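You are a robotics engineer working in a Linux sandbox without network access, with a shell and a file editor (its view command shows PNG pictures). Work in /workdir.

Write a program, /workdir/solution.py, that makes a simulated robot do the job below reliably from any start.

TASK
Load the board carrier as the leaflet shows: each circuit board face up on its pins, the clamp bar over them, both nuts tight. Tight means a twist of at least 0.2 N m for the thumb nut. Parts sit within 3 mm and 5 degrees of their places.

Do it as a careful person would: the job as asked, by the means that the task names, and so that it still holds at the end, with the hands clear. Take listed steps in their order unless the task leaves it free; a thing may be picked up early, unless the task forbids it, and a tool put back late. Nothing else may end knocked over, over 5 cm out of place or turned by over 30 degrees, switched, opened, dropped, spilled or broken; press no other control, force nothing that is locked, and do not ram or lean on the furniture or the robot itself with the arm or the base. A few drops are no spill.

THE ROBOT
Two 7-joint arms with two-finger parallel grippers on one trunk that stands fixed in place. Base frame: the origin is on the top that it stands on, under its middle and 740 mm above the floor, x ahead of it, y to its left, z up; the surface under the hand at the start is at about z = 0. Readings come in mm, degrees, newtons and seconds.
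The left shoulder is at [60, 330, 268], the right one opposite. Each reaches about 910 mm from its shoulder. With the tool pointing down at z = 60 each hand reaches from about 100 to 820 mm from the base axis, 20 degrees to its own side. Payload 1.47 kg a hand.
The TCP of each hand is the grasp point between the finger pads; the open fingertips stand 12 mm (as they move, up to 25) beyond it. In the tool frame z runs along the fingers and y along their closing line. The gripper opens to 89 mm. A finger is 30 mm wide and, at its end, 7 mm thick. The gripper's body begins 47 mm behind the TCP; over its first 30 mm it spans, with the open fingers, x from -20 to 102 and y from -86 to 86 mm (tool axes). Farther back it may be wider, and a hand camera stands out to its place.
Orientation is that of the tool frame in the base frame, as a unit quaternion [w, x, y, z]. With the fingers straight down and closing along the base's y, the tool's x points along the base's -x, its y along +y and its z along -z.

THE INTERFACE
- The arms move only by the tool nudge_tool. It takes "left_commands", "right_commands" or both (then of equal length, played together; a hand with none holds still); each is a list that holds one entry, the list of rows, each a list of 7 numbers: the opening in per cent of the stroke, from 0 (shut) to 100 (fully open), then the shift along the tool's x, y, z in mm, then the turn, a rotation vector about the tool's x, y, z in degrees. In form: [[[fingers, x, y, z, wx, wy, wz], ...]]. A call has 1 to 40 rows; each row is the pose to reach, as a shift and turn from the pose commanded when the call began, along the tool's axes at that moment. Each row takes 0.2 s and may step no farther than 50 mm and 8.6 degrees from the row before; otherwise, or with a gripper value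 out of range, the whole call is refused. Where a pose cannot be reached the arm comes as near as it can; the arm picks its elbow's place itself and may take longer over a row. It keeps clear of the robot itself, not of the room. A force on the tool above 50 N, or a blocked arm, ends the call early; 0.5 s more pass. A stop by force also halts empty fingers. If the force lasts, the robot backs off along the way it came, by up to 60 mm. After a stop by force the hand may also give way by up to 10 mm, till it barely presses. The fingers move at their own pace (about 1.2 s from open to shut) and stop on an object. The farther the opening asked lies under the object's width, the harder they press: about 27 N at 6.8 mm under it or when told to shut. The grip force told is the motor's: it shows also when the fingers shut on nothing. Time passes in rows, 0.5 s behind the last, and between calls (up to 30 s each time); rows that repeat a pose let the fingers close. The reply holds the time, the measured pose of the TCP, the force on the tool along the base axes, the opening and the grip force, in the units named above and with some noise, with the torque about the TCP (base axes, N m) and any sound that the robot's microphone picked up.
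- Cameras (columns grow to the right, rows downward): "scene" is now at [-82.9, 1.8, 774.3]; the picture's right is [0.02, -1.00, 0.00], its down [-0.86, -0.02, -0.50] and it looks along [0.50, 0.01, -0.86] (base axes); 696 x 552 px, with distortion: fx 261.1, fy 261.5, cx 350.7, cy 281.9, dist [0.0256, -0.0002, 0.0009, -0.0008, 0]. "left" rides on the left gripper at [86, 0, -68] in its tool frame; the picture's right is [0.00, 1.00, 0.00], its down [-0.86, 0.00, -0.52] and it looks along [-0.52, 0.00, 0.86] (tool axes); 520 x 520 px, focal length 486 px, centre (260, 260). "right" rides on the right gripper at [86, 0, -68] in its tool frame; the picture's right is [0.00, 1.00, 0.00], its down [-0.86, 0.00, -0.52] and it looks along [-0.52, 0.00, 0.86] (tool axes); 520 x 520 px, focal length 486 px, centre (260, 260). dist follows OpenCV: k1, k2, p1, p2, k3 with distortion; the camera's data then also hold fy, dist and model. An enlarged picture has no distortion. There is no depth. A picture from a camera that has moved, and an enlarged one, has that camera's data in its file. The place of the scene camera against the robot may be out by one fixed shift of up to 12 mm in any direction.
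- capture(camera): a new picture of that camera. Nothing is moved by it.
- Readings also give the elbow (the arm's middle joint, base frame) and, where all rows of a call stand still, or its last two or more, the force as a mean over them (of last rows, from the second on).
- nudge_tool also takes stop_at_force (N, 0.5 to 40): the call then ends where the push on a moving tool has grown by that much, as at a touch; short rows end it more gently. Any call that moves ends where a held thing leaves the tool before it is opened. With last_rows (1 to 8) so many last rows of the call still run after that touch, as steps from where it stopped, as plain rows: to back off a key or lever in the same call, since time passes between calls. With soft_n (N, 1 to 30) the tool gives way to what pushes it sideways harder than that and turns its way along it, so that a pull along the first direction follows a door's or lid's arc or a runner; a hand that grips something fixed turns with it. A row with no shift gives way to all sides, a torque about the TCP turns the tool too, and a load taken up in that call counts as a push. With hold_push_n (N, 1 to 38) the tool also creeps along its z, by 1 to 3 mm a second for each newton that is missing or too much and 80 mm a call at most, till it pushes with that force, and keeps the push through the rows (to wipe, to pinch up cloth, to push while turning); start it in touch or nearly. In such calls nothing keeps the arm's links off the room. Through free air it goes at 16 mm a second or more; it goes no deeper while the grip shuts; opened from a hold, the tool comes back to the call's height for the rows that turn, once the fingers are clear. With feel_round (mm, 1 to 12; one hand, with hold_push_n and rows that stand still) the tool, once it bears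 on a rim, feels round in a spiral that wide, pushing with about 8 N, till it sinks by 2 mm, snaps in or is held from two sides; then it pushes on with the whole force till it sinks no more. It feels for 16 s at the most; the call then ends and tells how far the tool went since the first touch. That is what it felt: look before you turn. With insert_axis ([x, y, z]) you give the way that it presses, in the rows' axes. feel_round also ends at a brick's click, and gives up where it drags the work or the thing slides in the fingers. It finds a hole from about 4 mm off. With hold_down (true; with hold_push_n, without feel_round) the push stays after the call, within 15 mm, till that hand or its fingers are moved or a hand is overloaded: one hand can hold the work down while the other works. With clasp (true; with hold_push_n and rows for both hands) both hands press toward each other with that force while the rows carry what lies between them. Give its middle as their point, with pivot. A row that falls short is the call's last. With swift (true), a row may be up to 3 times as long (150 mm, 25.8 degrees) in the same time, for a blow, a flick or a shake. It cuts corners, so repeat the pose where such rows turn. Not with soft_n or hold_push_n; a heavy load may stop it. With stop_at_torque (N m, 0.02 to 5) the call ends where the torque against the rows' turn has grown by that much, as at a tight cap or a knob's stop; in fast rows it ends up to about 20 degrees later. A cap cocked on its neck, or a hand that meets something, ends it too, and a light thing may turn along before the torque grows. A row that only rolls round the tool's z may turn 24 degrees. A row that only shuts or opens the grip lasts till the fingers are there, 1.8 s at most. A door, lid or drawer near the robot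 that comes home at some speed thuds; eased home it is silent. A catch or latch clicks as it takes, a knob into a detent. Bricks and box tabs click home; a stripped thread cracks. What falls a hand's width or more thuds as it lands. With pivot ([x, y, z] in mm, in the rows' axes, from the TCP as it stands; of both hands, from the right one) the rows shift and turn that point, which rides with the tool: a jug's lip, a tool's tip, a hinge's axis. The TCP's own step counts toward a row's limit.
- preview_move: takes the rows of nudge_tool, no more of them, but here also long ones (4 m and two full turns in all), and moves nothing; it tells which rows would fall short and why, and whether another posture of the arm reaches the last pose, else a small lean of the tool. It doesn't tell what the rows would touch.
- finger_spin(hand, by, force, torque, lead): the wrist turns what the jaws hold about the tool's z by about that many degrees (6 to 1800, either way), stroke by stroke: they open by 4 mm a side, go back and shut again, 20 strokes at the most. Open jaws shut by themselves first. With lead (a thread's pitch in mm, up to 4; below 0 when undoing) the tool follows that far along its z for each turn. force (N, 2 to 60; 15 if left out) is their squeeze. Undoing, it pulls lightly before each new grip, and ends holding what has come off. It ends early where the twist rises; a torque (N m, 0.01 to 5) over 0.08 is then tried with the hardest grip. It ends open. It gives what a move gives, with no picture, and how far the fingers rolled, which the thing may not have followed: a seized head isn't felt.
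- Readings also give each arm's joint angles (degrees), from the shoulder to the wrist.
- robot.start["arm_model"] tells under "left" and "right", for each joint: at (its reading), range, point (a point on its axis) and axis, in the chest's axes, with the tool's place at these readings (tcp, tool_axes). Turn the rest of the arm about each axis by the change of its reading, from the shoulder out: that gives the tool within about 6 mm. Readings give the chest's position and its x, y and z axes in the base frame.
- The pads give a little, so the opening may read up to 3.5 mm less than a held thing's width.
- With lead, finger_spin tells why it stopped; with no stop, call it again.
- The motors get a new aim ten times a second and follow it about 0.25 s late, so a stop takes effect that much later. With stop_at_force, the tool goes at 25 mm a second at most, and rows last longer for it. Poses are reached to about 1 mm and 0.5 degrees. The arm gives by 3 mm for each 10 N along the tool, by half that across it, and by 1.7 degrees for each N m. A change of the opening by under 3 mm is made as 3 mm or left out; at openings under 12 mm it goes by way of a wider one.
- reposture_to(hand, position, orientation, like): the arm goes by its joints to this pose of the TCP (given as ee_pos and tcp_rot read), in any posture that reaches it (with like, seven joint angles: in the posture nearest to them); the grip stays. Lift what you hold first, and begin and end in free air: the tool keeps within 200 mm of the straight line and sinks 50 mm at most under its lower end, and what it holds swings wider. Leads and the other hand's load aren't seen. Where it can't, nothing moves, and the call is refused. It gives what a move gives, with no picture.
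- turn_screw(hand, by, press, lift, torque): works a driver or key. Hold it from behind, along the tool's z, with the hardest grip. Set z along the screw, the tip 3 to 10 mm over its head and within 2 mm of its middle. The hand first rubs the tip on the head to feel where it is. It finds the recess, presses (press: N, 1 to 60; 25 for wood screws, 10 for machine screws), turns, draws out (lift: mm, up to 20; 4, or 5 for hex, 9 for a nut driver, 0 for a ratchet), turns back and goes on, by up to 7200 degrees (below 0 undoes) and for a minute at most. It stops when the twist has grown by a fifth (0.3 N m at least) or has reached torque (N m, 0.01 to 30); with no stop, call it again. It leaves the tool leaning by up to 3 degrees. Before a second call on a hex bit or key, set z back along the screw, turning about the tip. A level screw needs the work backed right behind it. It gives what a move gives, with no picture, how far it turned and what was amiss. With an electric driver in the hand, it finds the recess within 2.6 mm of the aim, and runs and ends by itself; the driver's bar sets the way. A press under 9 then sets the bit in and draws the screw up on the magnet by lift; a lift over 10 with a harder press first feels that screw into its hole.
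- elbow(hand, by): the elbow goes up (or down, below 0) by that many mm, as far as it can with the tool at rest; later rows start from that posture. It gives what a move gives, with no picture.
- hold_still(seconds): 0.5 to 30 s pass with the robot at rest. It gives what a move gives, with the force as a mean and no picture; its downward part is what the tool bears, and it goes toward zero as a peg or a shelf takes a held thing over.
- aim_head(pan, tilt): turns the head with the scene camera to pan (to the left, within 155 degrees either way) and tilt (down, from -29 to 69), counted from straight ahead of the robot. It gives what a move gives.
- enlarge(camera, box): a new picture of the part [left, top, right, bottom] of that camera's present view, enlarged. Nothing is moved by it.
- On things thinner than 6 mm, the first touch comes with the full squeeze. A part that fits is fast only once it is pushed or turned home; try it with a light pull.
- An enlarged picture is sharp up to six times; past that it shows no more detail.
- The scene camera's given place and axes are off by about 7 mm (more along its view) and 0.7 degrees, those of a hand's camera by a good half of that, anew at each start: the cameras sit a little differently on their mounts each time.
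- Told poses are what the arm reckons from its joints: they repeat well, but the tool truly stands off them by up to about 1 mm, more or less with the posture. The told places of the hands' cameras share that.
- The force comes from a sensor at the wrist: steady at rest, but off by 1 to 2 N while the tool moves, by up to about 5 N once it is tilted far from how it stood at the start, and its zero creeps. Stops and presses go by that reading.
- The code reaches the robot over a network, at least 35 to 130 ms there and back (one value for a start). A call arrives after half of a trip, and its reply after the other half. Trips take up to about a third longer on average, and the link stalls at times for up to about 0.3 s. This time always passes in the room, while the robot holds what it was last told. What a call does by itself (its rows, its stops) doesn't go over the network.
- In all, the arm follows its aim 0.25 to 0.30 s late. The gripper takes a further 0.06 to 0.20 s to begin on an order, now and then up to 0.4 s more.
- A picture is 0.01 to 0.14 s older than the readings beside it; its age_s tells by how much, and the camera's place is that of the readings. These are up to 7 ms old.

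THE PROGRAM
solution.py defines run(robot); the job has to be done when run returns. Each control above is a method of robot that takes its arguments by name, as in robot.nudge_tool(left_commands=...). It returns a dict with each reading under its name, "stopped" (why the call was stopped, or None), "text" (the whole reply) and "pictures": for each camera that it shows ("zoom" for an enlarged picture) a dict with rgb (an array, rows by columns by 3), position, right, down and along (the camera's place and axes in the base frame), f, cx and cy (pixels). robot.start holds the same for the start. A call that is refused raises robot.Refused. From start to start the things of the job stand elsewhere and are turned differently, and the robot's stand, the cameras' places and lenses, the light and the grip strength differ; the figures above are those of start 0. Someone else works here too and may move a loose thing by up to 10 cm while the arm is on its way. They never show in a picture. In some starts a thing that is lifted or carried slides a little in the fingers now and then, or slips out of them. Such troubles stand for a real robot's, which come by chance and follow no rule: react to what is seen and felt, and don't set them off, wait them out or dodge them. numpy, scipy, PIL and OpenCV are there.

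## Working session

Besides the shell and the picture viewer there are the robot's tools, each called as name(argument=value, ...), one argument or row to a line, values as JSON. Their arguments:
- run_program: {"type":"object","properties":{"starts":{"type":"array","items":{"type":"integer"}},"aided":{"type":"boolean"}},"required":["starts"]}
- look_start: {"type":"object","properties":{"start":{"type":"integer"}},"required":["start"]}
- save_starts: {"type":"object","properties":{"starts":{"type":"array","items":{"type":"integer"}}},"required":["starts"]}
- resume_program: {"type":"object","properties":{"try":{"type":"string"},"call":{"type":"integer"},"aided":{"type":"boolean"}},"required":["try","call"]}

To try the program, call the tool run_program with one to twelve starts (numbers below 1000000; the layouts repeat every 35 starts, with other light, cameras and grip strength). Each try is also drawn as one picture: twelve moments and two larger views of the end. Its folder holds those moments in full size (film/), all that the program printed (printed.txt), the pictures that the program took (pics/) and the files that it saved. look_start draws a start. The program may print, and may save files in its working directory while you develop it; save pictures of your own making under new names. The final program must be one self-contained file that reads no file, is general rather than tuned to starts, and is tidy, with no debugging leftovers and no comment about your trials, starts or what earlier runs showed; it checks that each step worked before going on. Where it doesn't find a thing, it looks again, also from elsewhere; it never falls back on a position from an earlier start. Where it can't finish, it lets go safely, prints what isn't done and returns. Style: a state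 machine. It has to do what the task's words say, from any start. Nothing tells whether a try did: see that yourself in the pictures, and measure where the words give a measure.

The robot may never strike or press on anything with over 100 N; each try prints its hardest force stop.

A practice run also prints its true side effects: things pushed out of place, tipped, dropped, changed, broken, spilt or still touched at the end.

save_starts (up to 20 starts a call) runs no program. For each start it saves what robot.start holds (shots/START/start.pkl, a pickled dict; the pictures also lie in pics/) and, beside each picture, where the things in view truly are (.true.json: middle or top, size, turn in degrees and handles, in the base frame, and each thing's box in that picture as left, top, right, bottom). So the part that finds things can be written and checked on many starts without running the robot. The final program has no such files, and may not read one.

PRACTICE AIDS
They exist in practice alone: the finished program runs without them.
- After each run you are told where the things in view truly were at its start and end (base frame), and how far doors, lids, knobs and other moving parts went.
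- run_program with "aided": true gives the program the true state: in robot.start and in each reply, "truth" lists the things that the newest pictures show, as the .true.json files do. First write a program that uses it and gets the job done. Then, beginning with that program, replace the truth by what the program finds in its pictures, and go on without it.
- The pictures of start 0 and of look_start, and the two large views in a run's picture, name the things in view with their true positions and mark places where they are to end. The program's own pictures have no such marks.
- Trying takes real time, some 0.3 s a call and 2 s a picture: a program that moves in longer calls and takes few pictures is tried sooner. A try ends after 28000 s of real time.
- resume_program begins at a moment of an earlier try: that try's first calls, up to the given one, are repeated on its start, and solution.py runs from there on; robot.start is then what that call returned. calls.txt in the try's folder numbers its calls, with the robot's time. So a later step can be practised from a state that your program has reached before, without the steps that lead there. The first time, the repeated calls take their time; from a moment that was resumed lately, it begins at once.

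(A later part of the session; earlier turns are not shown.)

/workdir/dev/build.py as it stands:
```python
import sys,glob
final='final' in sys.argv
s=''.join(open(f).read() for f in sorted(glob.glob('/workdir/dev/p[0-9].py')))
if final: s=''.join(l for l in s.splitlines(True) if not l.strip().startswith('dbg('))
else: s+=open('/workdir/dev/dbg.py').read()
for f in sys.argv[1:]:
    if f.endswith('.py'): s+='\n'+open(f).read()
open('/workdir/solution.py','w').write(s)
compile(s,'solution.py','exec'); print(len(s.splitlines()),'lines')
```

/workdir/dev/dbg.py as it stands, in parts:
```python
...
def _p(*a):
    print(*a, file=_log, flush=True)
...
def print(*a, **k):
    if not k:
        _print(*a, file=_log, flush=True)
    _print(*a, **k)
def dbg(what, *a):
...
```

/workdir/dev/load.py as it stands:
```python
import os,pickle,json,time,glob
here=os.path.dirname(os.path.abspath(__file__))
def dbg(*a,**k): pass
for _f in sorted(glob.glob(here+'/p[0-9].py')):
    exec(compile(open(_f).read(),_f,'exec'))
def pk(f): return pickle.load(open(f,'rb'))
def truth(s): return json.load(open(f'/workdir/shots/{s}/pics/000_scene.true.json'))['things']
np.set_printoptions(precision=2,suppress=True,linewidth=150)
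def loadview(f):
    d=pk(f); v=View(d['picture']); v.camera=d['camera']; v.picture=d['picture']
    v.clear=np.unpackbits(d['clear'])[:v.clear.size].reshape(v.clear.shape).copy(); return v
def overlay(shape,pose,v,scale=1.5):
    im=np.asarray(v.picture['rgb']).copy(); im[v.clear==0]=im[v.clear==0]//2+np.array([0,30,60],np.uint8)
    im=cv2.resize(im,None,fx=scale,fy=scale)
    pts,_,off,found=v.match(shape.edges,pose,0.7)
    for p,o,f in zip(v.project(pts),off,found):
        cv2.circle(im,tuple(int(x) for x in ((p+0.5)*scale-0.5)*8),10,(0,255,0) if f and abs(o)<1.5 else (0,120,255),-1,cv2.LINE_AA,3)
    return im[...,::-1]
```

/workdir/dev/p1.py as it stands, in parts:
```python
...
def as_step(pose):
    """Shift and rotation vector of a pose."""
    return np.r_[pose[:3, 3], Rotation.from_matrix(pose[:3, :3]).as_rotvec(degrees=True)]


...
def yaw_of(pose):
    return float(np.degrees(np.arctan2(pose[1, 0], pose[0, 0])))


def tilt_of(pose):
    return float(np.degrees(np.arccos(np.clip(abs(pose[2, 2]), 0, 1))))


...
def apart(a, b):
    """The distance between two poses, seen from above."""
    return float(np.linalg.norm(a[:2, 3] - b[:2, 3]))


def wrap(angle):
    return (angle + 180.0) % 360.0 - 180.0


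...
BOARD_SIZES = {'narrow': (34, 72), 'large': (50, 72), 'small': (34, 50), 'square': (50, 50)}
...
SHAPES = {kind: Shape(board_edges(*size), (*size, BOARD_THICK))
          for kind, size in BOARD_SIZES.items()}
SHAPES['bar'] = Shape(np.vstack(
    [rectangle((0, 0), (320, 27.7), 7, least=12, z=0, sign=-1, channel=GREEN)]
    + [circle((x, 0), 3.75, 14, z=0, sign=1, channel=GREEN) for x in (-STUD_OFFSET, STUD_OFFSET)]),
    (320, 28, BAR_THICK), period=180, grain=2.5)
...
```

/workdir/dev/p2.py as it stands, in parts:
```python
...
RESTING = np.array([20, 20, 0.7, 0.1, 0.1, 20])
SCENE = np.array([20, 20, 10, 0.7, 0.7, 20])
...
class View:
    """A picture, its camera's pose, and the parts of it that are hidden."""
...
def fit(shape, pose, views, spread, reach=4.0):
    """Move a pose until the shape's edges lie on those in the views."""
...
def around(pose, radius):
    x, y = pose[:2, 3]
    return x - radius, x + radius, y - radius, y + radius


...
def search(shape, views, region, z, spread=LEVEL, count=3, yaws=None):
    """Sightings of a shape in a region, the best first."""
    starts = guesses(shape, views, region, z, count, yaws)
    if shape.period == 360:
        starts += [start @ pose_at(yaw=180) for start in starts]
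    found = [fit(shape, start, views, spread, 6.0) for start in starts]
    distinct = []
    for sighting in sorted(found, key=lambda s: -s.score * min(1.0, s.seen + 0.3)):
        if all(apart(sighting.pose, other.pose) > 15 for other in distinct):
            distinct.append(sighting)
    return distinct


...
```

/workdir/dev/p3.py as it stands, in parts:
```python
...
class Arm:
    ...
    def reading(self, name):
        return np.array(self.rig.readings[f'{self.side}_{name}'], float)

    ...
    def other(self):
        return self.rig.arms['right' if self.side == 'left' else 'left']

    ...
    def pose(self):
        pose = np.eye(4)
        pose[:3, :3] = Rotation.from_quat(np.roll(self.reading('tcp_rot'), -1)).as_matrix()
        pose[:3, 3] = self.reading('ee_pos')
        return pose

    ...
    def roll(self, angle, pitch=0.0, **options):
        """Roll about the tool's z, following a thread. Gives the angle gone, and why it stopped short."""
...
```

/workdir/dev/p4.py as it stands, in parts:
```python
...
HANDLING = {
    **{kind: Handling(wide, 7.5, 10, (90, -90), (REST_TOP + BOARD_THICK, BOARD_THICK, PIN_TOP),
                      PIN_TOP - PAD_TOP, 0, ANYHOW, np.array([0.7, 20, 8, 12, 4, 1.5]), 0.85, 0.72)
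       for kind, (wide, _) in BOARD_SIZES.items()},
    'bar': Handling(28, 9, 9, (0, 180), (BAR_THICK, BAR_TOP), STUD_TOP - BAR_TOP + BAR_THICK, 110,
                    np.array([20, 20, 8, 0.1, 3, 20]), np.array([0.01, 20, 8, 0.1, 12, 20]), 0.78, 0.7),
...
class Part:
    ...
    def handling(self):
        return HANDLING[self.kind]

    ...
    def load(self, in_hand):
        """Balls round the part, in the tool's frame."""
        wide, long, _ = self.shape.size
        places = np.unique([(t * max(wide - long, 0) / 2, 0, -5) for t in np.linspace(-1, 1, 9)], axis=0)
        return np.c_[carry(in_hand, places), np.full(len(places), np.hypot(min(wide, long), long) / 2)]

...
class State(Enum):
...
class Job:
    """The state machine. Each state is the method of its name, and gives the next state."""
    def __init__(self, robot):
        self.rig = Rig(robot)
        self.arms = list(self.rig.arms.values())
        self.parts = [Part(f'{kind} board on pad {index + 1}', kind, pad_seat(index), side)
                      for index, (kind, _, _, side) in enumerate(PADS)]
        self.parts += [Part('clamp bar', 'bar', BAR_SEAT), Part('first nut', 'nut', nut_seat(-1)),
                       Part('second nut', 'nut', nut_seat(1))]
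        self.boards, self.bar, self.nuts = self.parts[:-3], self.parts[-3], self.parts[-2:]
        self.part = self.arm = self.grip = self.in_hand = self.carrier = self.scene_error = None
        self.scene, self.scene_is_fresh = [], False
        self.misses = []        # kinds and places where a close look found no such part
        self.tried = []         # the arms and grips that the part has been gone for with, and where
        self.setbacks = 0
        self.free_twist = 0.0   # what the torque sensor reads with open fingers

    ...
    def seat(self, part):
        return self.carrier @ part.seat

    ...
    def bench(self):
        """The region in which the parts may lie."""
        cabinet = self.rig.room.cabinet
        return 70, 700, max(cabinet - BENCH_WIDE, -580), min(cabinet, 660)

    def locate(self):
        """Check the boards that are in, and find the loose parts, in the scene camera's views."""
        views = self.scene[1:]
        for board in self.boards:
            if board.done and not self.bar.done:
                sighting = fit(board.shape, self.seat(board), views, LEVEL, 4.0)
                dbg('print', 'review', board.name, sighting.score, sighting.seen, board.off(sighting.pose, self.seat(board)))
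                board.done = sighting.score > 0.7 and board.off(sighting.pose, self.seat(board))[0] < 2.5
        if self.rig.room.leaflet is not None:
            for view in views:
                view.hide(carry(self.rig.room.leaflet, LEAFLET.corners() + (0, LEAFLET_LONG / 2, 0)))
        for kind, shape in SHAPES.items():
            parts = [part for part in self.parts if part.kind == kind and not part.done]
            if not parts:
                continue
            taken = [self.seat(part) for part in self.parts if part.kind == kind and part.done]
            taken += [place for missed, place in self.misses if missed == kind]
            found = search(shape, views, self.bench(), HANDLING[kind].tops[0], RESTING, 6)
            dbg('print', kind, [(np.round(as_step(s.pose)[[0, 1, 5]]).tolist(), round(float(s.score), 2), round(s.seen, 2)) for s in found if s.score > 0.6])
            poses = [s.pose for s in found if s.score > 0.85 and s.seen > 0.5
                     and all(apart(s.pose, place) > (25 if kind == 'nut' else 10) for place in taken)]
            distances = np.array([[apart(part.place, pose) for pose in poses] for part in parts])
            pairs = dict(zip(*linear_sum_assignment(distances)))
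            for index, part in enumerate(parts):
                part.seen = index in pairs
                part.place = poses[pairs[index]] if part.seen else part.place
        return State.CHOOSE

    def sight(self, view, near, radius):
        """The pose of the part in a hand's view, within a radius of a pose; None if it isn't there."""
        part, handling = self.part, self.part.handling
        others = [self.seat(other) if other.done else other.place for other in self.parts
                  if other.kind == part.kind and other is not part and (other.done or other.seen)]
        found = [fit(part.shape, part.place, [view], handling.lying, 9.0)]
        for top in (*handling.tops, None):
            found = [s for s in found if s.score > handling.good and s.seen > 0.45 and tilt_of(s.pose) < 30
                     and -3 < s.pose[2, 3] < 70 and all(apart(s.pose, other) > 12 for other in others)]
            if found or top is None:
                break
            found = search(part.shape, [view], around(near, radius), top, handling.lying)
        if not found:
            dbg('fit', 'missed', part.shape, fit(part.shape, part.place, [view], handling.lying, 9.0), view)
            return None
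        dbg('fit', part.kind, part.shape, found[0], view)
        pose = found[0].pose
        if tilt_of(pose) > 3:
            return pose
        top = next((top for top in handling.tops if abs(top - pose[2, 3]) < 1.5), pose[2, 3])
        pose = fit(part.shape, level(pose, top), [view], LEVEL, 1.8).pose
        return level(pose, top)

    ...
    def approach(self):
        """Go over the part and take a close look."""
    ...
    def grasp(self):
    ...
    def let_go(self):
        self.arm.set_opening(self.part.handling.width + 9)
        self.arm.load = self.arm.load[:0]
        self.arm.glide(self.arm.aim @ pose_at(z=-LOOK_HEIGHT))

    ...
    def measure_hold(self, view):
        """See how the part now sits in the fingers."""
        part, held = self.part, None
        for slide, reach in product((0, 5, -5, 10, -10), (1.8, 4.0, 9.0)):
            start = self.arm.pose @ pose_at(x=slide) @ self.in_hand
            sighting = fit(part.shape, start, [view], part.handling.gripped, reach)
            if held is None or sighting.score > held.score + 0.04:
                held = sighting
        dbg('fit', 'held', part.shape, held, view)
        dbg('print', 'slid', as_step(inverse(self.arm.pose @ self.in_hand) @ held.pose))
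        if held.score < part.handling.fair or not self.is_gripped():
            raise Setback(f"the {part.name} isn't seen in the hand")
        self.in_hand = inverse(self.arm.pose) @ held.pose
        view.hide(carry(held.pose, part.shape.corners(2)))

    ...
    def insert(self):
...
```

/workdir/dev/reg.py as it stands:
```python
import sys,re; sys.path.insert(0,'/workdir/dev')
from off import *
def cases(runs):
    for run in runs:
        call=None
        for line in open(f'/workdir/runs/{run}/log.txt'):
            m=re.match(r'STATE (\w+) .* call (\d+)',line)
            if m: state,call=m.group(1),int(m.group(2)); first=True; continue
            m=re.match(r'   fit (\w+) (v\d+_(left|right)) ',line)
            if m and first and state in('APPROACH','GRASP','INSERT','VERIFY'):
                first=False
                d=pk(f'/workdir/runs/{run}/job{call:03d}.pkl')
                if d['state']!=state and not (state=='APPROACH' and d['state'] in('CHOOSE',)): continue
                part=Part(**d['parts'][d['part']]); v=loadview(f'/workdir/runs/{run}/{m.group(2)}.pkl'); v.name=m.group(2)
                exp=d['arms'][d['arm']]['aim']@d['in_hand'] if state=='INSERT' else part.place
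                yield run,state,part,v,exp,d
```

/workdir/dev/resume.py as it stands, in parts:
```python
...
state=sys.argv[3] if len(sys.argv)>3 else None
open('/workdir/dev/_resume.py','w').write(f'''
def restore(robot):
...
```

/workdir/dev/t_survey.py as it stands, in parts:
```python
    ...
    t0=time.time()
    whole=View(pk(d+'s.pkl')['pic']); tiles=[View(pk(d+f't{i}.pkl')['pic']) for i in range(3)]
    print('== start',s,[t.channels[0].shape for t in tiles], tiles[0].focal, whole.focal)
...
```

```bash
cd /workdir; ls runs | grep "^009\|^01[0-5]" | tr '\n' ' '; cat > dev/t_scene.py <<'EOF'
import sys; sys.path.insert(0,'/workdir/dev')
from load import *
def report(tag,tiles,T,spread):
    t0=time.time(); out=[]
    for k in SHAPES:
        P=[t for t in T if k in t['name']]; tr,fa=[],[0]
        for f in search(SHAPES[k],tiles,(70,700,-580,620),HANDLING[k].tops[0],spread,6):
            t=min(P,key=lambda t:np.hypot(*(np.array(t['centre'][:2])-f.pose[:2,3])))
            d=np.hypot(*(np.array(t['centre'][:2])-f.pose[:2,3])); dy=abs((yaw_of(f.pose)-t['yaw']+90)%180-90) if k=='bar' else abs(wrap(yaw_of(f.pose)-t['yaw'])) if k!='nut' else 0
            (tr if d<(15 if spread is SCENE else 5) and dy<8 else fa).append(f.score if f.seen>0.5 else 0)
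        out.append('%s %s/%.2f'%(k[:3],','.join('%.2f'%x for x in tr),max(fa)))
    print(tag,' | '.join(out),'%.0fs'%(time.time()-t0),flush=True)
for d in sys.argv[1:]:
    s=int(d.split('start')[1]); T=truth(s%35); d=f'/workdir/runs/{d}/'
    if os.path.exists(d+'t0.pkl'): report(s,[View(pk(d+f't{i}.pkl')['pic']) for i in range(3)],T,SCENE)
    else:
        tiles=[loadview(d+f'v00{i}_scene.pkl') for i in (2,3,4)]
        import __main__; __main__.Part=Part
        j=[pk(f) for f in sorted(glob.glob(d+'job*.pkl'))[:5]][-1]
        for v in tiles: v.camera=v.told@j['scene_error']
        report(s,tiles,T,RESTING)
EOF
python dev/t_scene.py $(ls runs | grep "^009" | head -4) 019_start6 > /tmp/d1.txt 2>&1 & python dev/t_scene.py $(ls runs | grep "^009" | tail -n +5) 019_start37 > /tmp/d2.txt 2>&1; wait; echo; cat /tmp/d1.txt /tmp/d2.txt
```

```text
009_start10 009_start16 009_start18 009_start2 009_start25 009_start26 009_start32 009_start4 009_start9 010_start0 011_start0 012_start0 013_start0 014_start0 015_start9 
10 nar /1.00 | lar /1.00 | sma /1.00 | squ /1.00 | bar /1.00 | nut /1.00 15s
16 nar 1.00,1.00/0.84 | lar 1.00,1.00/0.78 | sma 1.00,1.00/0.81 | squ 1.00,1.00/0.78 | bar 1.00,0.66/0.67 | nut 1.00,1.00/1.00 16s
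18 nar 1.00,1.00/0.90 | lar 1.00/0.90 | sma 1.00/0.98 | squ 1.00,1.00/0.84 | bar 1.00/0.59 | nut 1.00,1.00/0.68 15s
2 nar 1.00,1.00/0.82 | lar 1.00,1.00/0.74 | sma 1.00,1.00/0.81 | squ 1.00,1.00/0.81 | bar 1.00/0.74 | nut 1.00,1.00/0.55 16s
6 nar 1.00,1.00/0.75 | lar 1.00,1.00/0.72 | sma 1.00,1.00/0.82 | squ 1.00,1.00/0.80 | bar 1.00/0.73 | nut 1.00,1.00/0.57 15s
25 nar 1.00/0.84 | lar 1.00,1.00/0.79 | sma 1.00,1.00/0.80 | squ 1.00,1.00/0.80 | bar 1.00,0.72/0.68 | nut 1.00,1.00/0.53 15s
26 nar 1.00,1.00/0.73 | lar 1.00,1.00/0.69 | sma 1.00,1.00/0.83 | squ 1.00,1.00/0.80 | bar 1.00,0.66/0.65 | nut 1.00/0.65 16s
32 nar 1.00/1.00 | lar 1.00/1.00 | sma 1.00/1.00 | squ /1.00 | bar 0.67/1.00 | nut 1.00,1.00/0.61 15s
4 nar 1.00,1.00/0.84 | lar 1.00,0.99/0.83 | sma 1.00,1.00/0.86 | squ 1.00,1.00/0.84 | bar 1.00/0.61 | nut 1.00,1.00/0.57 16s
9 nar 1.00,1.00/0.80 | lar 1.00,1.00/0.77 | sma 1.00,1.00/0.82 | squ 1.00,1.00/0.95 | bar 1.00/0.58 | nut 1.00,1.00/0.79 15s
37 nar 1.00,1.00/0.66 | lar 1.00,1.00/0.70 | sma 1.00,1.00/0.81 | squ 1.00,1.00/0.67 | bar 1.00/0.75 | nut 1.00,1.00/0.86 15s
```

```bash
cd /workdir; cat > /tmp/a.py <<'EOF'
import sys; sys.path.insert(0,'/workdir/dev')
from load import *
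for s in (18,9):
    d=f'/workdir/runs/009_start{s}/'; tiles=[View(pk(d+f't{i}.pkl')['pic']) for i in range(3)]
    print(s,[(t['name'][:3],np.round(t['centre'][:2]).tolist(),round(t['yaw'])) for t in truth(s) if 'circuit' in t['name']])
    for k in BOARD_SIZES:
        print(k,[(as_step(f.pose)[[0,1,2,5]].round().tolist(),round(float(f.score),2),round(f.seen,2)) for f in search(SHAPES[k],tiles,(70,700,-580,620),16.6,SCENE,6) if f.score>0.8])
EOF
python /tmp/a.py
```

```text
18 [('nar', [331.0, 445.0], -116), ('lar', [312.0, -129.0], -94), ('squ', [295.0, 370.0], -116), ('squ', [408.0, -135.0], 86), ('nar', [307.0, -213.0], 86), ('sma', [403.0, -219.0], 86)]
narrow [([305.0, -213.0, 18.0, 87.0], 1.0, 1.0), ([327.0, 443.0, 17.0, -116.0], 1.0, 1.0), ([290.0, -210.0, 25.0, -93.0], 0.9, 1.0)]
large [([308.0, -130.0, 19.0, -93.0], 1.0, 1.0), ([206.0, 410.0, 15.0, 64.0], 0.9, 1.0)]
small [([400.0, -219.0, 16.0, 86.0], 1.0, 1.0), ([242.0, 485.0, 16.0, -116.0], 0.98, 1.0), ([400.0, -142.0, 25.0, 86.0], 0.8, 1.0)]
square [([404.0, -135.0, 18.0, 86.0], 1.0, 1.0), ([290.0, 367.0, 18.0, -116.0], 1.0, 1.0), ([219.0, 409.0, 8.0, 64.0], 0.84, 1.0)]
9 [('nar', [347.0, 340.0], -63), ('lar', [368.0, -267.0], -90), ('sma', [262.0, 297.0], -63), ('squ', [385.0, 265.0], -63), ('squ', [464.0, -266.0], 90), ('nar', [369.0, -351.0], 90), ('lar', [299.0, 222.0], 117), ('sma', [465.0, -350.0], 90)]
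narrow [([374.0, -347.0, 6.0, 91.0], 1.0, 1.0), ([339.0, 339.0, 8.0, -63.0], 1.0, 1.0), ([295.0, 214.0, 14.0, 117.0], 0.8, 1.0)]
large [([370.0, -263.0, 9.0, -89.0], 1.0, 1.0), ([294.0, 222.0, 9.0, 117.0], 1.0, 1.0)]
small [([468.0, -344.0, 9.0, 91.0], 1.0, 1.0), ([255.0, 296.0, 8.0, -63.0], 1.0, 1.0), ([464.0, -267.0, 11.0, 91.0], 0.82, 1.0)]
square [([467.0, -261.0, 7.0, 91.0], 1.0, 1.0), ([377.0, 265.0, 10.0, -63.0], 1.0, 1.0), ([448.0, -258.0, 17.0, -88.0], 0.95, 1.0)]
```

```bash
cd /workdir; python - <<'EOF'
def sub(f,a,b):
    p=open(f).read(); assert p.count(a)==1,(f,a,p.count(a)); open(f,'w').write(p.replace(a,b))
p=open('dev/p4.py').read()
a=p.index("        for kind, shape in SHAPES.items():\n            parts = [part"); b=p.index("        return State.CHOOSE\n\n    def sight")
p=p[:a]+'''        loose = [part for part in self.parts if not part.done]
        found = [(sighting, kind) for kind in SHAPES if any(part.kind == kind for part in loose)
                 for sighting in search(SHAPES[kind], views, self.bench(), HANDLING[kind].tops[0], RESTING, 6)]
        dbg('print', 'found', [(k[:3], *np.round(as_step(s.pose)[[0, 1, 5]]).astype(int).tolist(), round(float(s.score), 2)) for s, k in found if s.score > 0.8])
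        known = [(part.kind, self.seat(part)) for part in self.parts if part.done] + self.misses
        poses = {kind: [] for kind in SHAPES}
        for sighting, kind in sorted(found, key=lambda pair: -pair[0].score):
            rivals = [place for other, place in known if (other == 'bar') == (kind == 'bar')]
            if sighting.score > 0.85 and sighting.seen > 0.5 and all(apart(sighting.pose, r) > 24 for r in rivals):
                poses[kind].append(sighting.pose)
                known.append((kind, sighting.pose))
        for kind in {part.kind for part in loose}:
            parts = [part for part in loose if part.kind == kind]
            distances = np.array([[apart(part.place, pose) for pose in poses[kind]] for part in parts])
            pairs = dict(zip(*linear_sum_assignment(distances)))
            for index, part in enumerate(parts):
                part.seen = index in pairs
                part.place = poses[kind][pairs[index]] if part.seen else part.place
'''+p[b:]
open('dev/p4.py','w').write(p)
sub('dev/p2.py',"apart(sighting.pose, other.pose) > 15 for other in distinct","apart(sighting.pose, other.pose) > 24 for other in distinct")
EOF
cat > dev/x7.py <<'EOF'
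def run(robot):
    job=Job(robot); job.run()
    if not all(n.tight for n in job.nuts): return
    for nut in job.nuts:
        job.part=nut; nut.place=job.seat(nut); job.tried=[]
        try:
            job.approach(); job.grasp()
            _p('UNDO',nut.name,'free',job.free_twist,'gripped',job.arm.reading('ft_torque'))
            for k in range(10):
                job.arm.roll(-2); _p('   UNDO',job.arm.reading('ft_torque')[2]-job.free_twist)
            job.let_go()
        except Setback as e: _p(e)
EOF
cat > /tmp/a.py <<'EOF'
import sys; sys.path.insert(0,'/workdir/dev')
from reg import *
C=pk('/tmp/C.pkl')+pk('/tmp/C2.pkl')
from types import SimpleNamespace as NS
for run,state,part,v,exp,d in C:
    if state=='INSERT':
        aim=d['arms'][d['arm']]['aim']; J=NS(part=part,arm=NS(pose=aim),in_hand=d['in_hand'],is_gripped=lambda:True)
        def dbg2(w,*a):
            if w=='fit': print(run[-2:],v.name,part.kind[:3],'%.2f'%a[2].score,end=' ')
            else: print(a[1])
        load.dbg=dbg2
        try: Job.measure_hold(J,v)
        except Setback as e: print(e)
    elif state=='APPROACH' and part.kind in('bar','nut'):
        J=NS(part=part,parts=[]); load.dbg=lambda w,*a:print(run[-2:],v.name,'APP',a[0],'%.2f'%a[2].score,a[2].pose[:3,3],end=' ')
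        r=Job.sight(J,v,exp,25); print(None if r is None else as_step(r))
EOF
python /tmp/a.py
```

```text
t6 v015_left nar 1.00 [-0.36 -0.46  0.22 -0.46  1.61 -0.17]
t6 v019_left lar 1.00 [-0.43 -0.2   0.72 -0.38 -1.5  -0.03]
t6 v039_left sma 0.95 [-0.38  0.45  0.57  0.31 -0.34 -0.29]
t6 v040_left sma 0.95 [-0.22  0.2   0.97  0.31 -0.34 -0.27]
t6 v044_right squ 0.97 [ 0.7  -0.85  1.31 -0.1   1.83  0.36]
t6 v048_right squ 0.95 [-0.42  0.86  0.69  0.1   0.47  0.86]
t6 v049_right squ 0.95 [-0.36  0.75  0.44  0.09  0.47  0.85]
t6 v056_left squ 1.00 [ 0.64  0.44  1.16 -0.32  1.86 -0.22]
t6 v060_left nar 1.00 [ 0.33 -0.49  1.18  0.12  0.92  0.03]
t6 v093_left lar 0.98 [ 0.84 -0.15  0.69 -0.14  1.92  0.35]
t6 v097_right sma 1.00 [-0.05  0.63  0.89 -0.   -1.59  0.24]
t6 v098_right sma 1.00 [ 0.38  0.9   0.3  -0.04 -1.6   0.23]
t6 v105_right sma 0.98 [-0.    0.35  0.08 -0.72  2.02  0.32]
37 v015_left nar 1.00 [-0.18  0.15  0.48 -0.06 -0.05 -0.14]
37 v019_left lar 0.99 [ 0.07  0.11  0.55 -0.13 -1.88  0.57]
37 v023_right sma 1.00 [ 0.56 -0.9   0.2  -0.48 -1.19  0.19]
37 v024_right sma 1.00 [ 0.21 -0.4  -0.1  -0.47 -1.2   0.18]
37 v031_left sma 1.00 [-0.75  0.28  1.29 -0.11 -1.51  0.16]
37 v032_left sma 1.00 [0.32 0.05 0.45 0.25 0.21 0.02]
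37 v039_right sma 1.00 [ 0.38  0.21  0.42  0.02 -2.14  0.26]
37 v040_right sma 1.00 [-0.98  2.03  1.18  0.68 -1.28  2.71]
37 v047_right sma 1.00 [ 0.24  0.5  -0.48 -0.25  0.82 -0.26]
37 v051_left squ 1.00 [-0.19 -1.09  1.33  0.39 -2.55 -0.  ]
37 v055_left squ 1.00 [ 0.44 -0.79  0.75 -0.03  1.61  0.25]
37 v059_right nar 1.00 [ 0.24 -0.44  0.18 -0.36  1.23 -0.08]
37 v063_right lar 1.00 [-0.83 -0.46  0.39 -0.06  1.2   0.13]
37 v067_right sma 1.00 [-0.38  1.39 -1.28 -0.25  1.53  0.15]
t6 v111_right APP bar 1.00 [489.4  -78.47  11.71] [489.42 -78.24  12.     0.     0.    87.17]
t6 v113_right bar 1.00 [-5.   -0.37  2.13  0.    0.22 -0.06]
t6 v114_right bar 1.00 [ 0.   -0.2   1.28  0.    0.16  0.21]
t6 v119_right APP bar 1.00 [489.47 -77.95  11.85] [489.45 -78.13  12.     0.     0.    87.05]
t6 v121_right bar 0.88 [ 0.   -0.03  2.78 -0.   -0.3   0.2 ]
t6 v127_left APP bar 0.93 [262.68  34.85  34.56] [262.41  35.03  34.6    0.     0.   145.89]
t6 v133_right APP bar 0.96 [263.09  35.2   34.46] [262.97  35.27  34.6    0.     0.   146.21]
t6 v139_right APP bar 0.95 [263.85  35.45  34.8 ] [263.95  35.38  34.6    0.     0.   146.22]
t6 v144_right APP bar 1.00 [263.55  35.4   34.4 ] [263.6   35.37  34.6    0.     0.   146.24]
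t6 v149_right APP bar 1.00 [263.41  35.22  33.34] [263.44  35.27  34.6    0.     0.   146.2 ]
37 v073_right APP bar 1.00 [472.5  -96.75  11.19] [472.51 -96.63  12.     0.     0.    88.87]
37 v075_right bar 1.00 [ 5.   -0.1   2.84  0.   -0.26  0.06]
37 v081_left APP bar 0.88 [292.47  -8.8   34.68] [292.44  -9.06  34.6    0.     0.    88.1 ]
37 v087_right APP bar 0.82 [292.38 -12.35  33.52] [292.38 -12.54  34.6    0.     0.    87.89]
37 v089_left APP nut 0.90 [348.32 412.8   17.6 ] [348.11 412.92  18.     0.     0.     0.  ]
37 v091_left nut 0.85 [-0.23  0.29  0.94 -0.12  0.1   0.  ]
37 v093_right APP nut 0.80 [ 441.24 -293.79   18.69] [ 441.44 -294.19   18.      0.      0.      0.03]
37 v095_right nut 0.77 [-0.02 -0.02  0.   -0.17 -0.53 -0.  ]
37 v097_left APP nut 0.78 [296.73 136.41  54.44] [296.73 136.41  54.44  -0.    -0.   -91.88]
37 v100_right APP nut 0.82 [ 287.9  -155.08   53.05] [ 288.19 -155.1    52.6    -0.     -0.    -91.58]
```

```bash
cd /workdir; python - <<'EOF'
def sub(f,a,b):
    p=open(f).read(); assert p.count(a)==1,(f,a,p.count(a)); open(f,'w').write(p.replace(a,b))
sub('dev/p1.py',"(320, 27.7), 7, least=12,","(320, 27.75), 5, least=16,")
sub('dev/p1.py',"3.75, 14,","3.75, 16,")
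sub('dev/p4.py',"""        for slide, reach in product((0, 5, -5, 10, -10), (1.8, 4.0, 9.0)):
""","""        for slide, reach in product([0] if part is self.bar else [0, 5, -5, 10, -10], (1.8, 4.0, 9.0)):
""")
p=open('dev/p4.py').read()
a=p.index("        found = [fit(part.shape, part.place, [view], handling.lying, 9.0)]"); b=p.index("        if tilt_of(pose) > 3:\n            return pose")
p=p[:a]+'''        found = [fit(part.shape, part.place, [view], handling.lying, reach) for reach in (2.5, 9.0)]
        if max(sighting.score for sighting in found) < 0.95:
            for top in handling.tops:
                found += search(part.shape, [view], around(near, radius), top, handling.lying)
        dbg('fit', part.kind, part.shape, max(found, key=lambda s: s.score * (s.seen > 0.45)), view)
        found = [s for s in found if s.score > handling.good and s.seen > 0.45 and tilt_of(s.pose) < 30
                 and -3 < s.pose[2, 3] < 70 and all(apart(s.pose, other) > 12 for other in others)]
        if not found:
            return None
        pose = max(found, key=lambda sighting: sighting.score).pose
'''+p[b:]
open('dev/p4.py','w').write(p)
EOF
python /tmp/a.py | grep "bar\|nut"; python dev/t_dry.py 6 | cut -c1-200; python dev/build.py dev/x7.py
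```

```text
== 6 The carrier is loaded.
    pan3 L1.8 L2.6 L1.8 R3.5 R2.9 L3.2 R3.1 R3.4 R4.0 R2.4 arc 285/305 R8.0/lean-15 STAGE R-1.0 arc 245/305 R-1.2 arc 285/310 R-0.7 arc 240/305 | room 15 go 48 cab 532 16s
1562 lines
Traceback (most recent call last):
  File "/tmp/a.py", line 12, in <module>
    try: Job.measure_hold(J,v)
         ~~~~~~~~~~~~~~~~^^^^^
  File "/workdir/dev/p4.py", line 458, in measure_hold
    for slide, reach in product([0] if part is self.bar else [0, 5, -5, 10, -10], (1.8, 4.0, 9.0)):
                                               ^^^^^^^^
AttributeError: 'types.SimpleNamespace' object has no attribute 'bar'
```

```bash
cd /workdir; sed -i "s/product(\[0\] if part is self.bar else/product([0] if part.kind == 'bar' else/" dev/p4.py; python /tmp/a.py | grep "bar\|nut"; python dev/build.py dev/x7.py
```

```text
t6 v111_right APP bar 1.00 [489.4  -78.35  11.46] [489.41 -78.24  12.     0.     0.    87.18]
t6 v113_right bar 0.97 [ 0.   -0.35  1.99  0.    0.31 -0.04]
t6 v114_right bar 1.00 [ 0.   -0.18  1.11 -0.    0.19  0.22]
t6 v119_right APP bar 1.00 [489.47 -77.97  11.69] [489.47 -78.13  12.     0.     0.    87.06]
t6 v121_right bar 0.91 [ 0.   -0.04  2.76 -0.   -0.19  0.2 ]
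t6 v127_left APP bar 0.95 [262.51  34.96  34.76] [262.4   35.02  34.6    0.     0.   145.89]
t6 v133_right APP bar 0.96 [263.01  35.25  34.02] [262.98  35.28  34.6    0.     0.   146.22]
t6 v139_right APP bar 0.96 [263.87  35.42  34.42] [263.95  35.37  34.6    0.     0.   146.22]
t6 v144_right APP bar 1.00 [263.46  35.43  34.43] [263.6   35.35  34.6    0.     0.   146.23]
t6 v149_right APP bar 1.00 [263.41  35.23  33.55] [263.43  35.26  34.6    0.     0.   146.21]
37 v073_right APP bar 1.00 [472.49 -96.79  10.95] [472.52 -96.64  12.     0.     0.    88.87]
37 v075_right bar 1.00 [-0.   -0.08  2.62 -0.   -0.35  0.04]
37 v081_left APP bar 0.85 [292.48  -8.64  34.87] [292.42  -9.05  34.6    0.     0.    88.11]
37 v087_right APP bar 0.95 [292.49  -8.7   33.21] [292.49  -9.01  34.6    0.     0.    87.9 ]
37 v089_left APP nut 0.90 [348.32 412.8   17.6 ] [348.11 412.92  18.     0.     0.     0.  ]
37 v091_left nut 0.85 [-0.23  0.29  0.94 -0.12  0.1   0.  ]
37 v093_right APP nut 0.82 [ 441.22 -293.75   18.76] [ 441.43 -294.19   18.      0.      0.      0.01]
37 v095_right nut 0.77 [-0.02 -0.02  0.   -0.17 -0.53 -0.  ]
37 v097_left APP nut 0.80 [296.73 136.32  54.3 ] [296.73 136.32  54.3    0.     0.     0.  ]
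37 v100_right APP nut 0.88 [ 288.13 -155.09   52.7 ] [ 288.19 -155.09   52.6     0.      0.      0.  ]
1562 lines
```

```bash
cd /workdir; sed -i 's/if abs(top - pose\[2, 3\]) < 1.5)/if abs(top - pose[2, 3]) < 2)/' dev/p4.py; python dev/build.py dev/x7.py; cat > dev/sum.sh <<'EOF'
#!/bin/bash
# short digest of a run's log
for R in "$@"; do echo "=== $R $(grep -c . $R/log.txt) lines"; 
grep -v "^   \(roll\|grip\|move\|go\|fit\|slid\|review\|pick\|placed\|found\|height\|mount\|scene\|room\)\|^STATE" $R/log.txt | cut -c1-170 | sed 's/  */ /g'
echo -n "heights: "; grep "^   height" $R/log.txt | awk '{printf "%.1f ",$2}'; echo
echo -n "min scores: "; grep "^   fit" $R/log.txt | sed 's/.*fit \([a-z]*\) .*score \([0-9.]*\).*/\1 \2/' | awk '{if(!($1 in m)||$2<m[$1])m[$1]=$2} END{for(k in m)printf "%s %s, ",k,m[k]}'; echo
done
EOF
chmod +x dev/sum.sh
```

```text
1562 lines
```

run_program(
  starts=[41,35,44,61,40,46],
)

```text
start 41: the program ran to its end; ended at 708 s after 423 calls; force stops 0; side effects: none; picture: runs/022_start41/film.png
truly, at the start (base frame, mm): board carrier middle [263.0, 35.0, 20.0], turned 146.0 degrees; narrow circuit board middle [410.0, 352.0, 16.0], turned -112.0 degrees; large circuit board middle [276.0, -205.0, 16.0], turned -94.0 degrees; small circuit board middle [321.0, 389.0, 16.0], turned -112.0 degrees; square circuit board middle [378.0, 275.0, 16.0], turned -112.0 degrees; square circuit board middle [371.0, -212.0, 16.0], turned 86.0 degrees; narrow circuit board middle [269.0, -288.0, 16.0], turned 86.0 degrees; large circuit board middle [289.0, 311.0, 16.0], turned 68.0 degrees; small circuit board middle [365.0, -296.0, 16.0], turned 86.0 degrees; clamp bar middle [489.0, -78.0, 6.0], turned 87.0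 degrees; thumb nut middle [134.0, 236.0, 9.0], turned -3.0 degrees; thumb nut middle [291.0, -395.0, 9.0], turned 40.0 degrees; board rest middle [320.0, -250.0, 8.0], turned -94.0 degrees; leaflet middle [636.0, 28.0, 133.0], turned -90.0 degrees; board rest middle [349.0, 332.0, 8.0], turned -112.0 degrees
truly, at the end (base frame, mm): board carrier middle [262.0, 35.0, 20.0], turned 146.0 degrees; narrow circuit board middle [328.0, -62.0, 22.0], turned 146.0 degrees; large circuit board middle [270.0, -23.0, 22.0], turned 146.0 degrees; small circuit board middle [218.0, 25.0, 22.0], turned 146.0 degrees; square circuit board middle [160.0, 65.0, 22.0], turned 146.0 degrees; square circuit board middle [365.0, 7.0, 22.0], turned -34.0 degrees; narrow circuit board middle [313.0, 54.0, 22.0], turned -34.0 degrees; large circuit board middle [255.0, 94.0, 22.0], turned -34.0 degrees; small circuit board middle [190.0, 124.0, 22.0], turned -34.0 degrees; clamp bar middle [262.0, 35.0, 29.0], turned 146.0 degrees; thumb nut middle [141.0, 117.0, 43.0], turned 44.0 degrees; thumb nut middle [383.0, -46.0, 44.0], turned -152.0 degrees; board rest middle [349.0, 332.0, 8.0], turned -112.0 degrees; board rest middle [320.0, -250.0, 8.0], turned -94.0 degrees
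The carrier is loaded.

start 35: the program ran to its end; ended at 691 s after 438 calls; force stops 0; side effects: none; picture: runs/022_start35/film.png
truly, at the start (base frame, mm): board carrier middle [325.0, -30.0, 20.0], turned -81.0 degrees; narrow circuit board middle [352.0, 340.0, 16.0], turned -68.0 degrees; large circuit board middle [384.0, -288.0, 16.0], turned -117.0 degrees; small circuit board middle [263.0, 305.0, 16.0], turned -68.0 degrees; square circuit board middle [383.0, 262.0, 16.0], turned -68.0 degrees; square circuit board middle [469.0, -331.0, 16.0], turned 63.0 degrees; narrow circuit board middle [345.0, -362.0, 16.0], turned 63.0 degrees; large circuit board middle [294.0, 227.0, 16.0], turned 112.0 degrees; small circuit board middle [431.0, -406.0, 16.0], turned 63.0 degrees; clamp bar middle [473.0, -31.0, 6.0], turned -91.0 degrees; thumb nut middle [532.0, 242.0, 9.0], turned 94.0 degrees; thumb nut middle [523.0, -158.0, 9.0], turned -129.0 degrees; leaflet middle [662.0, -39.0, 133.0], turned -91.0 degrees; board rest middle [323.0, 284.0, 8.0], turned -68.0 degrees; board rest middle [407.0, -347.0, 8.0], turned -117.0 degrees
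truly, at the end (base frame, mm): board carrier middle [317.0, -16.0, 20.0], turned -80.0 degrees; narrow circuit board middle [342.0, 99.0, 22.0], turned -80.0 degrees; large circuit board middle [354.0, 30.0, 22.0], turned -80.0 degrees; small circuit board middle [355.0, -41.0, 22.0], turned -80.0 degrees; square circuit board middle [367.0, -110.0, 22.0], turned -80.0 degrees; square circuit board middle [267.0, 77.0, 22.0], turned 100.0 degrees; narrow circuit board middle [269.0, 6.0, 22.0], turned 100.0 degrees; large circuit board middle [281.0, -63.0, 22.0], turned 100.0 degrees; small circuit board middle [304.0, -129.0, 22.0], turned 100.0 degrees; clamp bar middle [317.0, -16.0, 29.0], turned -80.0 degrees; thumb nut middle [292.0, 128.0, 44.0], turned 156.0 degrees; thumb nut middle [342.0, -160.0, 43.0], turned -128.0 degrees; board rest middle [407.0, -347.0, 8.0], turned -117.0 degrees; leaflet middle [662.0, -39.0, 133.0], turned -91.0 degrees
insert: the carrier isn't where it was
insert: the carrier isn't where it was
put_back: the left arm was stopped: stopped (left hand): the held thing left the tool; the commanded pose is now the measured one
The carrier is loaded.

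start 44: the program ran to its end; ended at 4236 s after 1689 calls; force stops 0; side effects: none; picture: runs/022_start44/film.png
truly, at the start (base frame, mm): board carrier middle [244.0, -58.0, 20.0], turned 170.0 degrees; narrow circuit board middle [347.0, 340.0, 16.0], turned -63.0 degrees; large circuit board middle [368.0, -267.0, 16.0], turned -90.0 degrees; small circuit board middle [262.0, 297.0, 16.0], turned -63.0 degrees; square circuit board middle [385.0, 265.0, 16.0], turned -63.0 degrees; square circuit board middle [464.0, -266.0, 16.0], turned 90.0 degrees; narrow circuit board middle [369.0, -351.0, 16.0], turned 90.0 degrees; large circuit board middle [299.0, 222.0, 16.0], turned 117.0 degrees; small circuit board middle [465.0, -350.0, 16.0], turned 90.0 degrees; clamp bar middle [514.0, 25.0, 6.0], turned -94.0 degrees; thumb nut middle [252.0, 123.0, 9.0], turned 137.0 degrees; thumb nut middle [267.0, -335.0, 9.0], turned -133.0 degrees; board rest middle [417.0, -309.0, 8.0], turned -90.0 degrees; board rest middle [323.0, 281.0, 8.0], turned -63.0 degrees; leaflet middle [669.0, -42.0, 133.0], turned -90.0 degrees
truly, at the end (base frame, mm): board carrier middle [222.0, -54.0, 20.0], turned 171.0 degrees; narrow circuit board middle [323.0, -115.0, 22.0], turned 172.0 degrees; large circuit board middle [254.0, -103.0, 22.0], turned 171.0 degrees; small circuit board middle [186.0, -82.0, 22.0], turned 171.0 degrees; square circuit board middle [117.0, -71.0, 22.0], turned 171.0 degrees; square circuit board middle [327.0, -37.0, 23.0], turned -9.0 degrees; narrow circuit board middle [259.0, -15.0, 22.0], turned -9.0 degrees; large circuit board middle [190.0, -5.0, 22.0], turned -9.0 degrees; small circuit board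 middle [119.0, -4.0, 22.0], turned -9.0 degrees; clamp bar middle [223.0, -50.0, 37.0], turned 169.0 degrees; thumb nut middle [286.0, -145.0, 23.0], turned 61.0 degrees; thumb nut middle [366.0, -77.0, 46.0], turned 134.0 degrees
carry: the right arm finds no way
grasp: the second nut doesn't come free
approach: the second nut isn't where it was
approach: the second nut isn't where it was
approach: the second nut isn't where it was
approach: the second nut isn't where it was
stage: the right hand fell short: stopped in row 1 (right hand): the held thing left the tool; the commanded pose is now the measured one
grasp: the left hand fell short: stopped in row 5 (left hand): the held thing left the tool; the commanded pose is now the measured one
hunt: the second nut isn't seen anywhere
Not done: the second nut isn't in place; the first nut isn't tight

start 61: the program ran to its end; ended at 1017 s after 644 calls; force stops 0; side effects: none; picture: runs/022_start61/film.png
truly, at the start (base frame, mm): board carrier middle [254.0, -35.0, 20.0], turned -168.0 degrees; narrow circuit board middle [344.0, 242.0, 16.0], turned -101.0 degrees; large circuit board middle [269.0, -229.0, 16.0], turned -97.0 degrees; small circuit board middle [250.0, 260.0, 16.0], turned -101.0 degrees; square circuit board middle [328.0, 159.0, 16.0], turned -101.0 degrees; square circuit board middle [364.0, -240.0, 16.0], turned 83.0 degrees; narrow circuit board middle [259.0, -312.0, 16.0], turned 83.0 degrees; large circuit board middle [234.0, 178.0, 16.0], turned 79.0 degrees; small circuit board middle [355.0, -324.0, 16.0], turned 83.0 degrees; clamp bar middle [490.0, 39.0, 6.0], turned 101.0 degrees; thumb nut middle [475.0, 258.0, 9.0], turned -164.0 degrees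; board rest middle [312.0, -276.0, 8.0], turned -97.0 degrees; board rest middle [289.0, 210.0, 8.0], turned -101.0 degrees; leaflet middle [663.0, 54.0, 133.0], turned -91.0 degrees
truly, at the end (base frame, mm): board carrier middle [254.0, -35.0, 20.0], turned -168.0 degrees; narrow circuit board middle [370.0, -56.0, 22.0], turned -168.0 degrees; large circuit board middle [301.0, -70.0, 22.0], turned -168.0 degrees; small circuit board middle [231.0, -74.0, 22.0], turned -168.0 degrees; square circuit board middle [162.0, -89.0, 22.0], turned -168.0 degrees; square circuit board middle [346.0, 18.0, 22.0], turned 12.0 degrees; narrow circuit board middle [275.0, 15.0, 22.0], turned 12.0 degrees; large circuit board middle [207.0, 0.0, 22.0], turned 12.0 degrees; small circuit board middle [141.0, -26.0, 22.0], turned 12.0 degrees; clamp bar middle [255.0, -35.0, 29.0], turned -168.0 degrees; thumb nut middle [397.0, -5.0, 44.0], turned -35.0 degrees; thumb nut middle [111.0, -65.0, 43.0], turned -152.0 degrees; board rest middle [312.0, -276.0, 8.0], turned -97.0 degrees; board rest middle [289.0, 210.0, 8.0], turned -101.0 degrees
wind: there is no room to turn the second nut
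The carrier is loaded.

start 40: the program ran to its end; ended at 795 s after 513 calls; force stops 0; side effects: none; picture: runs/022_start40/film.png
truly, at the start (base frame, mm): board carrier middle [212.0, 84.0, 20.0], turned 88.0 degrees; narrow circuit board middle [486.0, 409.0, 16.0], turned -99.0 degrees; large circuit board middle [320.0, -187.0, 16.0], turned -82.0 degrees; small circuit board middle [392.0, 423.0, 16.0], turned -99.0 degrees; square circuit board middle [474.0, 326.0, 16.0], turned -99.0 degrees; square circuit board middle [416.0, -173.0, 16.0], turned 98.0 degrees; narrow circuit board middle [332.0, -270.0, 16.0], turned 98.0 degrees; large circuit board middle [379.0, 340.0, 16.0], turned 81.0 degrees; small circuit board middle [427.0, -256.0, 16.0], turned 98.0 degrees; clamp bar middle [420.0, 81.0, 6.0], turned -114.0 degrees; thumb nut middle [158.0, 346.0, 9.0], turned -32.0 degrees; thumb nut middle [228.0, -154.0, 9.0], turned 15.0 degrees; leaflet middle [625.0, 45.0, 133.0], turned -87.0 degrees; board rest middle [374.0, -221.0, 8.0], turned -82.0 degrees; board rest middle [433.0, 374.0, 8.0], turned -99.0 degrees
truly, at the end (base frame, mm): board carrier middle [212.0, 84.0, 20.0], turned 88.0 degrees; narrow circuit board middle [165.0, -24.0, 22.0], turned 88.0 degrees; large circuit board middle [167.0, 46.0, 22.0], turned 88.0 degrees; small circuit board middle [179.0, 115.0, 22.0], turned 88.0 degrees; square circuit board middle [182.0, 186.0, 22.0], turned 88.0 degrees; square circuit board middle [241.0, -18.0, 22.0], turned -92.0 degrees; narrow circuit board middle [255.0, 51.0, 22.0], turned -92.0 degrees; large circuit board middle [257.0, 121.0, 22.0], turned -92.0 degrees; small circuit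 board middle [248.0, 192.0, 22.0], turned -92.0 degrees; clamp bar middle [211.0, 83.0, 29.0], turned -92.0 degrees; thumb nut middle [216.0, 229.0, 43.0], turned 66.0 degrees; thumb nut middle [207.0, -62.0, 44.0], turned 130.0 degrees; board rest middle [433.0, 374.0, 8.0], turned -99.0 degrees; leaflet middle [625.0, 45.0, 133.0], turned -87.0 degrees
The carrier is loaded.

start 46: the program ran to its end; ended at 801 s after 561 calls; force stops 0; side effects: none; picture: runs/022_start46/film.png
truly, at the start (base frame, mm): board carrier middle [296.0, 80.0, 20.0], turned -86.0 degrees; narrow circuit board middle [405.0, 399.0, 16.0], turned -86.0 degrees; large circuit board middle [348.0, -218.0, 16.0], turned -69.0 degrees; square circuit board middle [411.0, 315.0, 16.0], turned -86.0 degrees; square circuit board middle [437.0, -183.0, 16.0], turned 111.0 degrees; narrow circuit board middle [378.0, -296.0, 16.0], turned 111.0 degrees; large circuit board middle [316.0, 308.0, 16.0], turned 94.0 degrees; small circuit board middle [468.0, -261.0, 16.0], turned 111.0 degrees; clamp bar middle [495.0, 86.0, 6.0], turned -81.0 degrees; thumb nut middle [153.0, -249.0, 9.0], turned -84.0 degrees; board rest middle [360.0, 353.0, 8.0], turned -86.0 degrees; board rest middle [408.0, -240.0, 8.0], turned -69.0 degrees; leaflet middle [659.0, 162.0, 133.0], turned -93.0 degrees
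truly, at the end (base frame, mm): board carrier middle [296.0, 80.0, 20.0], turned -86.0 degrees; narrow circuit board middle [332.0, 192.0, 22.0], turned -86.0 degrees; large circuit board middle [337.0, 122.0, 22.0], turned -86.0 degrees; small circuit board middle [331.0, 51.0, 22.0], turned -86.0 degrees; square circuit board middle [336.0, -19.0, 22.0], turned -86.0 degrees; square circuit board middle [256.0, 178.0, 22.0], turned 94.0 degrees; narrow circuit board middle [250.0, 108.0, 22.0], turned 94.0 degrees; large circuit board middle [255.0, 38.0, 22.0], turned 94.0 degrees; small circuit board middle [271.0, -31.0, 22.0], turned 94.0 degrees; clamp bar middle [296.0, 79.0, 29.0], turned -86.0 degrees; thumb nut middle [285.0, 225.0, 45.0], turned -30.0 degrees; thumb nut middle [187.0, -192.0, 13.0], turned -147.0 degrees; leaflet middle [659.0, 162.0, 133.0], turned -93.0 degrees
insert: the narrow board on pad 1 isn't seen in the hand
insert: the narrow board on pad 1 isn't seen in the hand
carry: the left arm finds no way
insert: the large board on pad 2 doesn't go down
wind: there is no room to turn the first nut
stage: the left arm was stopped: stopped (left hand): the held thing left the tool; the commanded pose is now the measured one
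hunt: the second nut isn't seen anywhere
approach: the second nut isn't where it was
approach: the second nut isn't where it was
approach: the second nut isn't where it was
approach: the second nut isn't where it was
approach: the second nut isn't where it was
approach: the second nut isn't where it was
Not done: the second nut isn't in place; the first nut isn't tight
```

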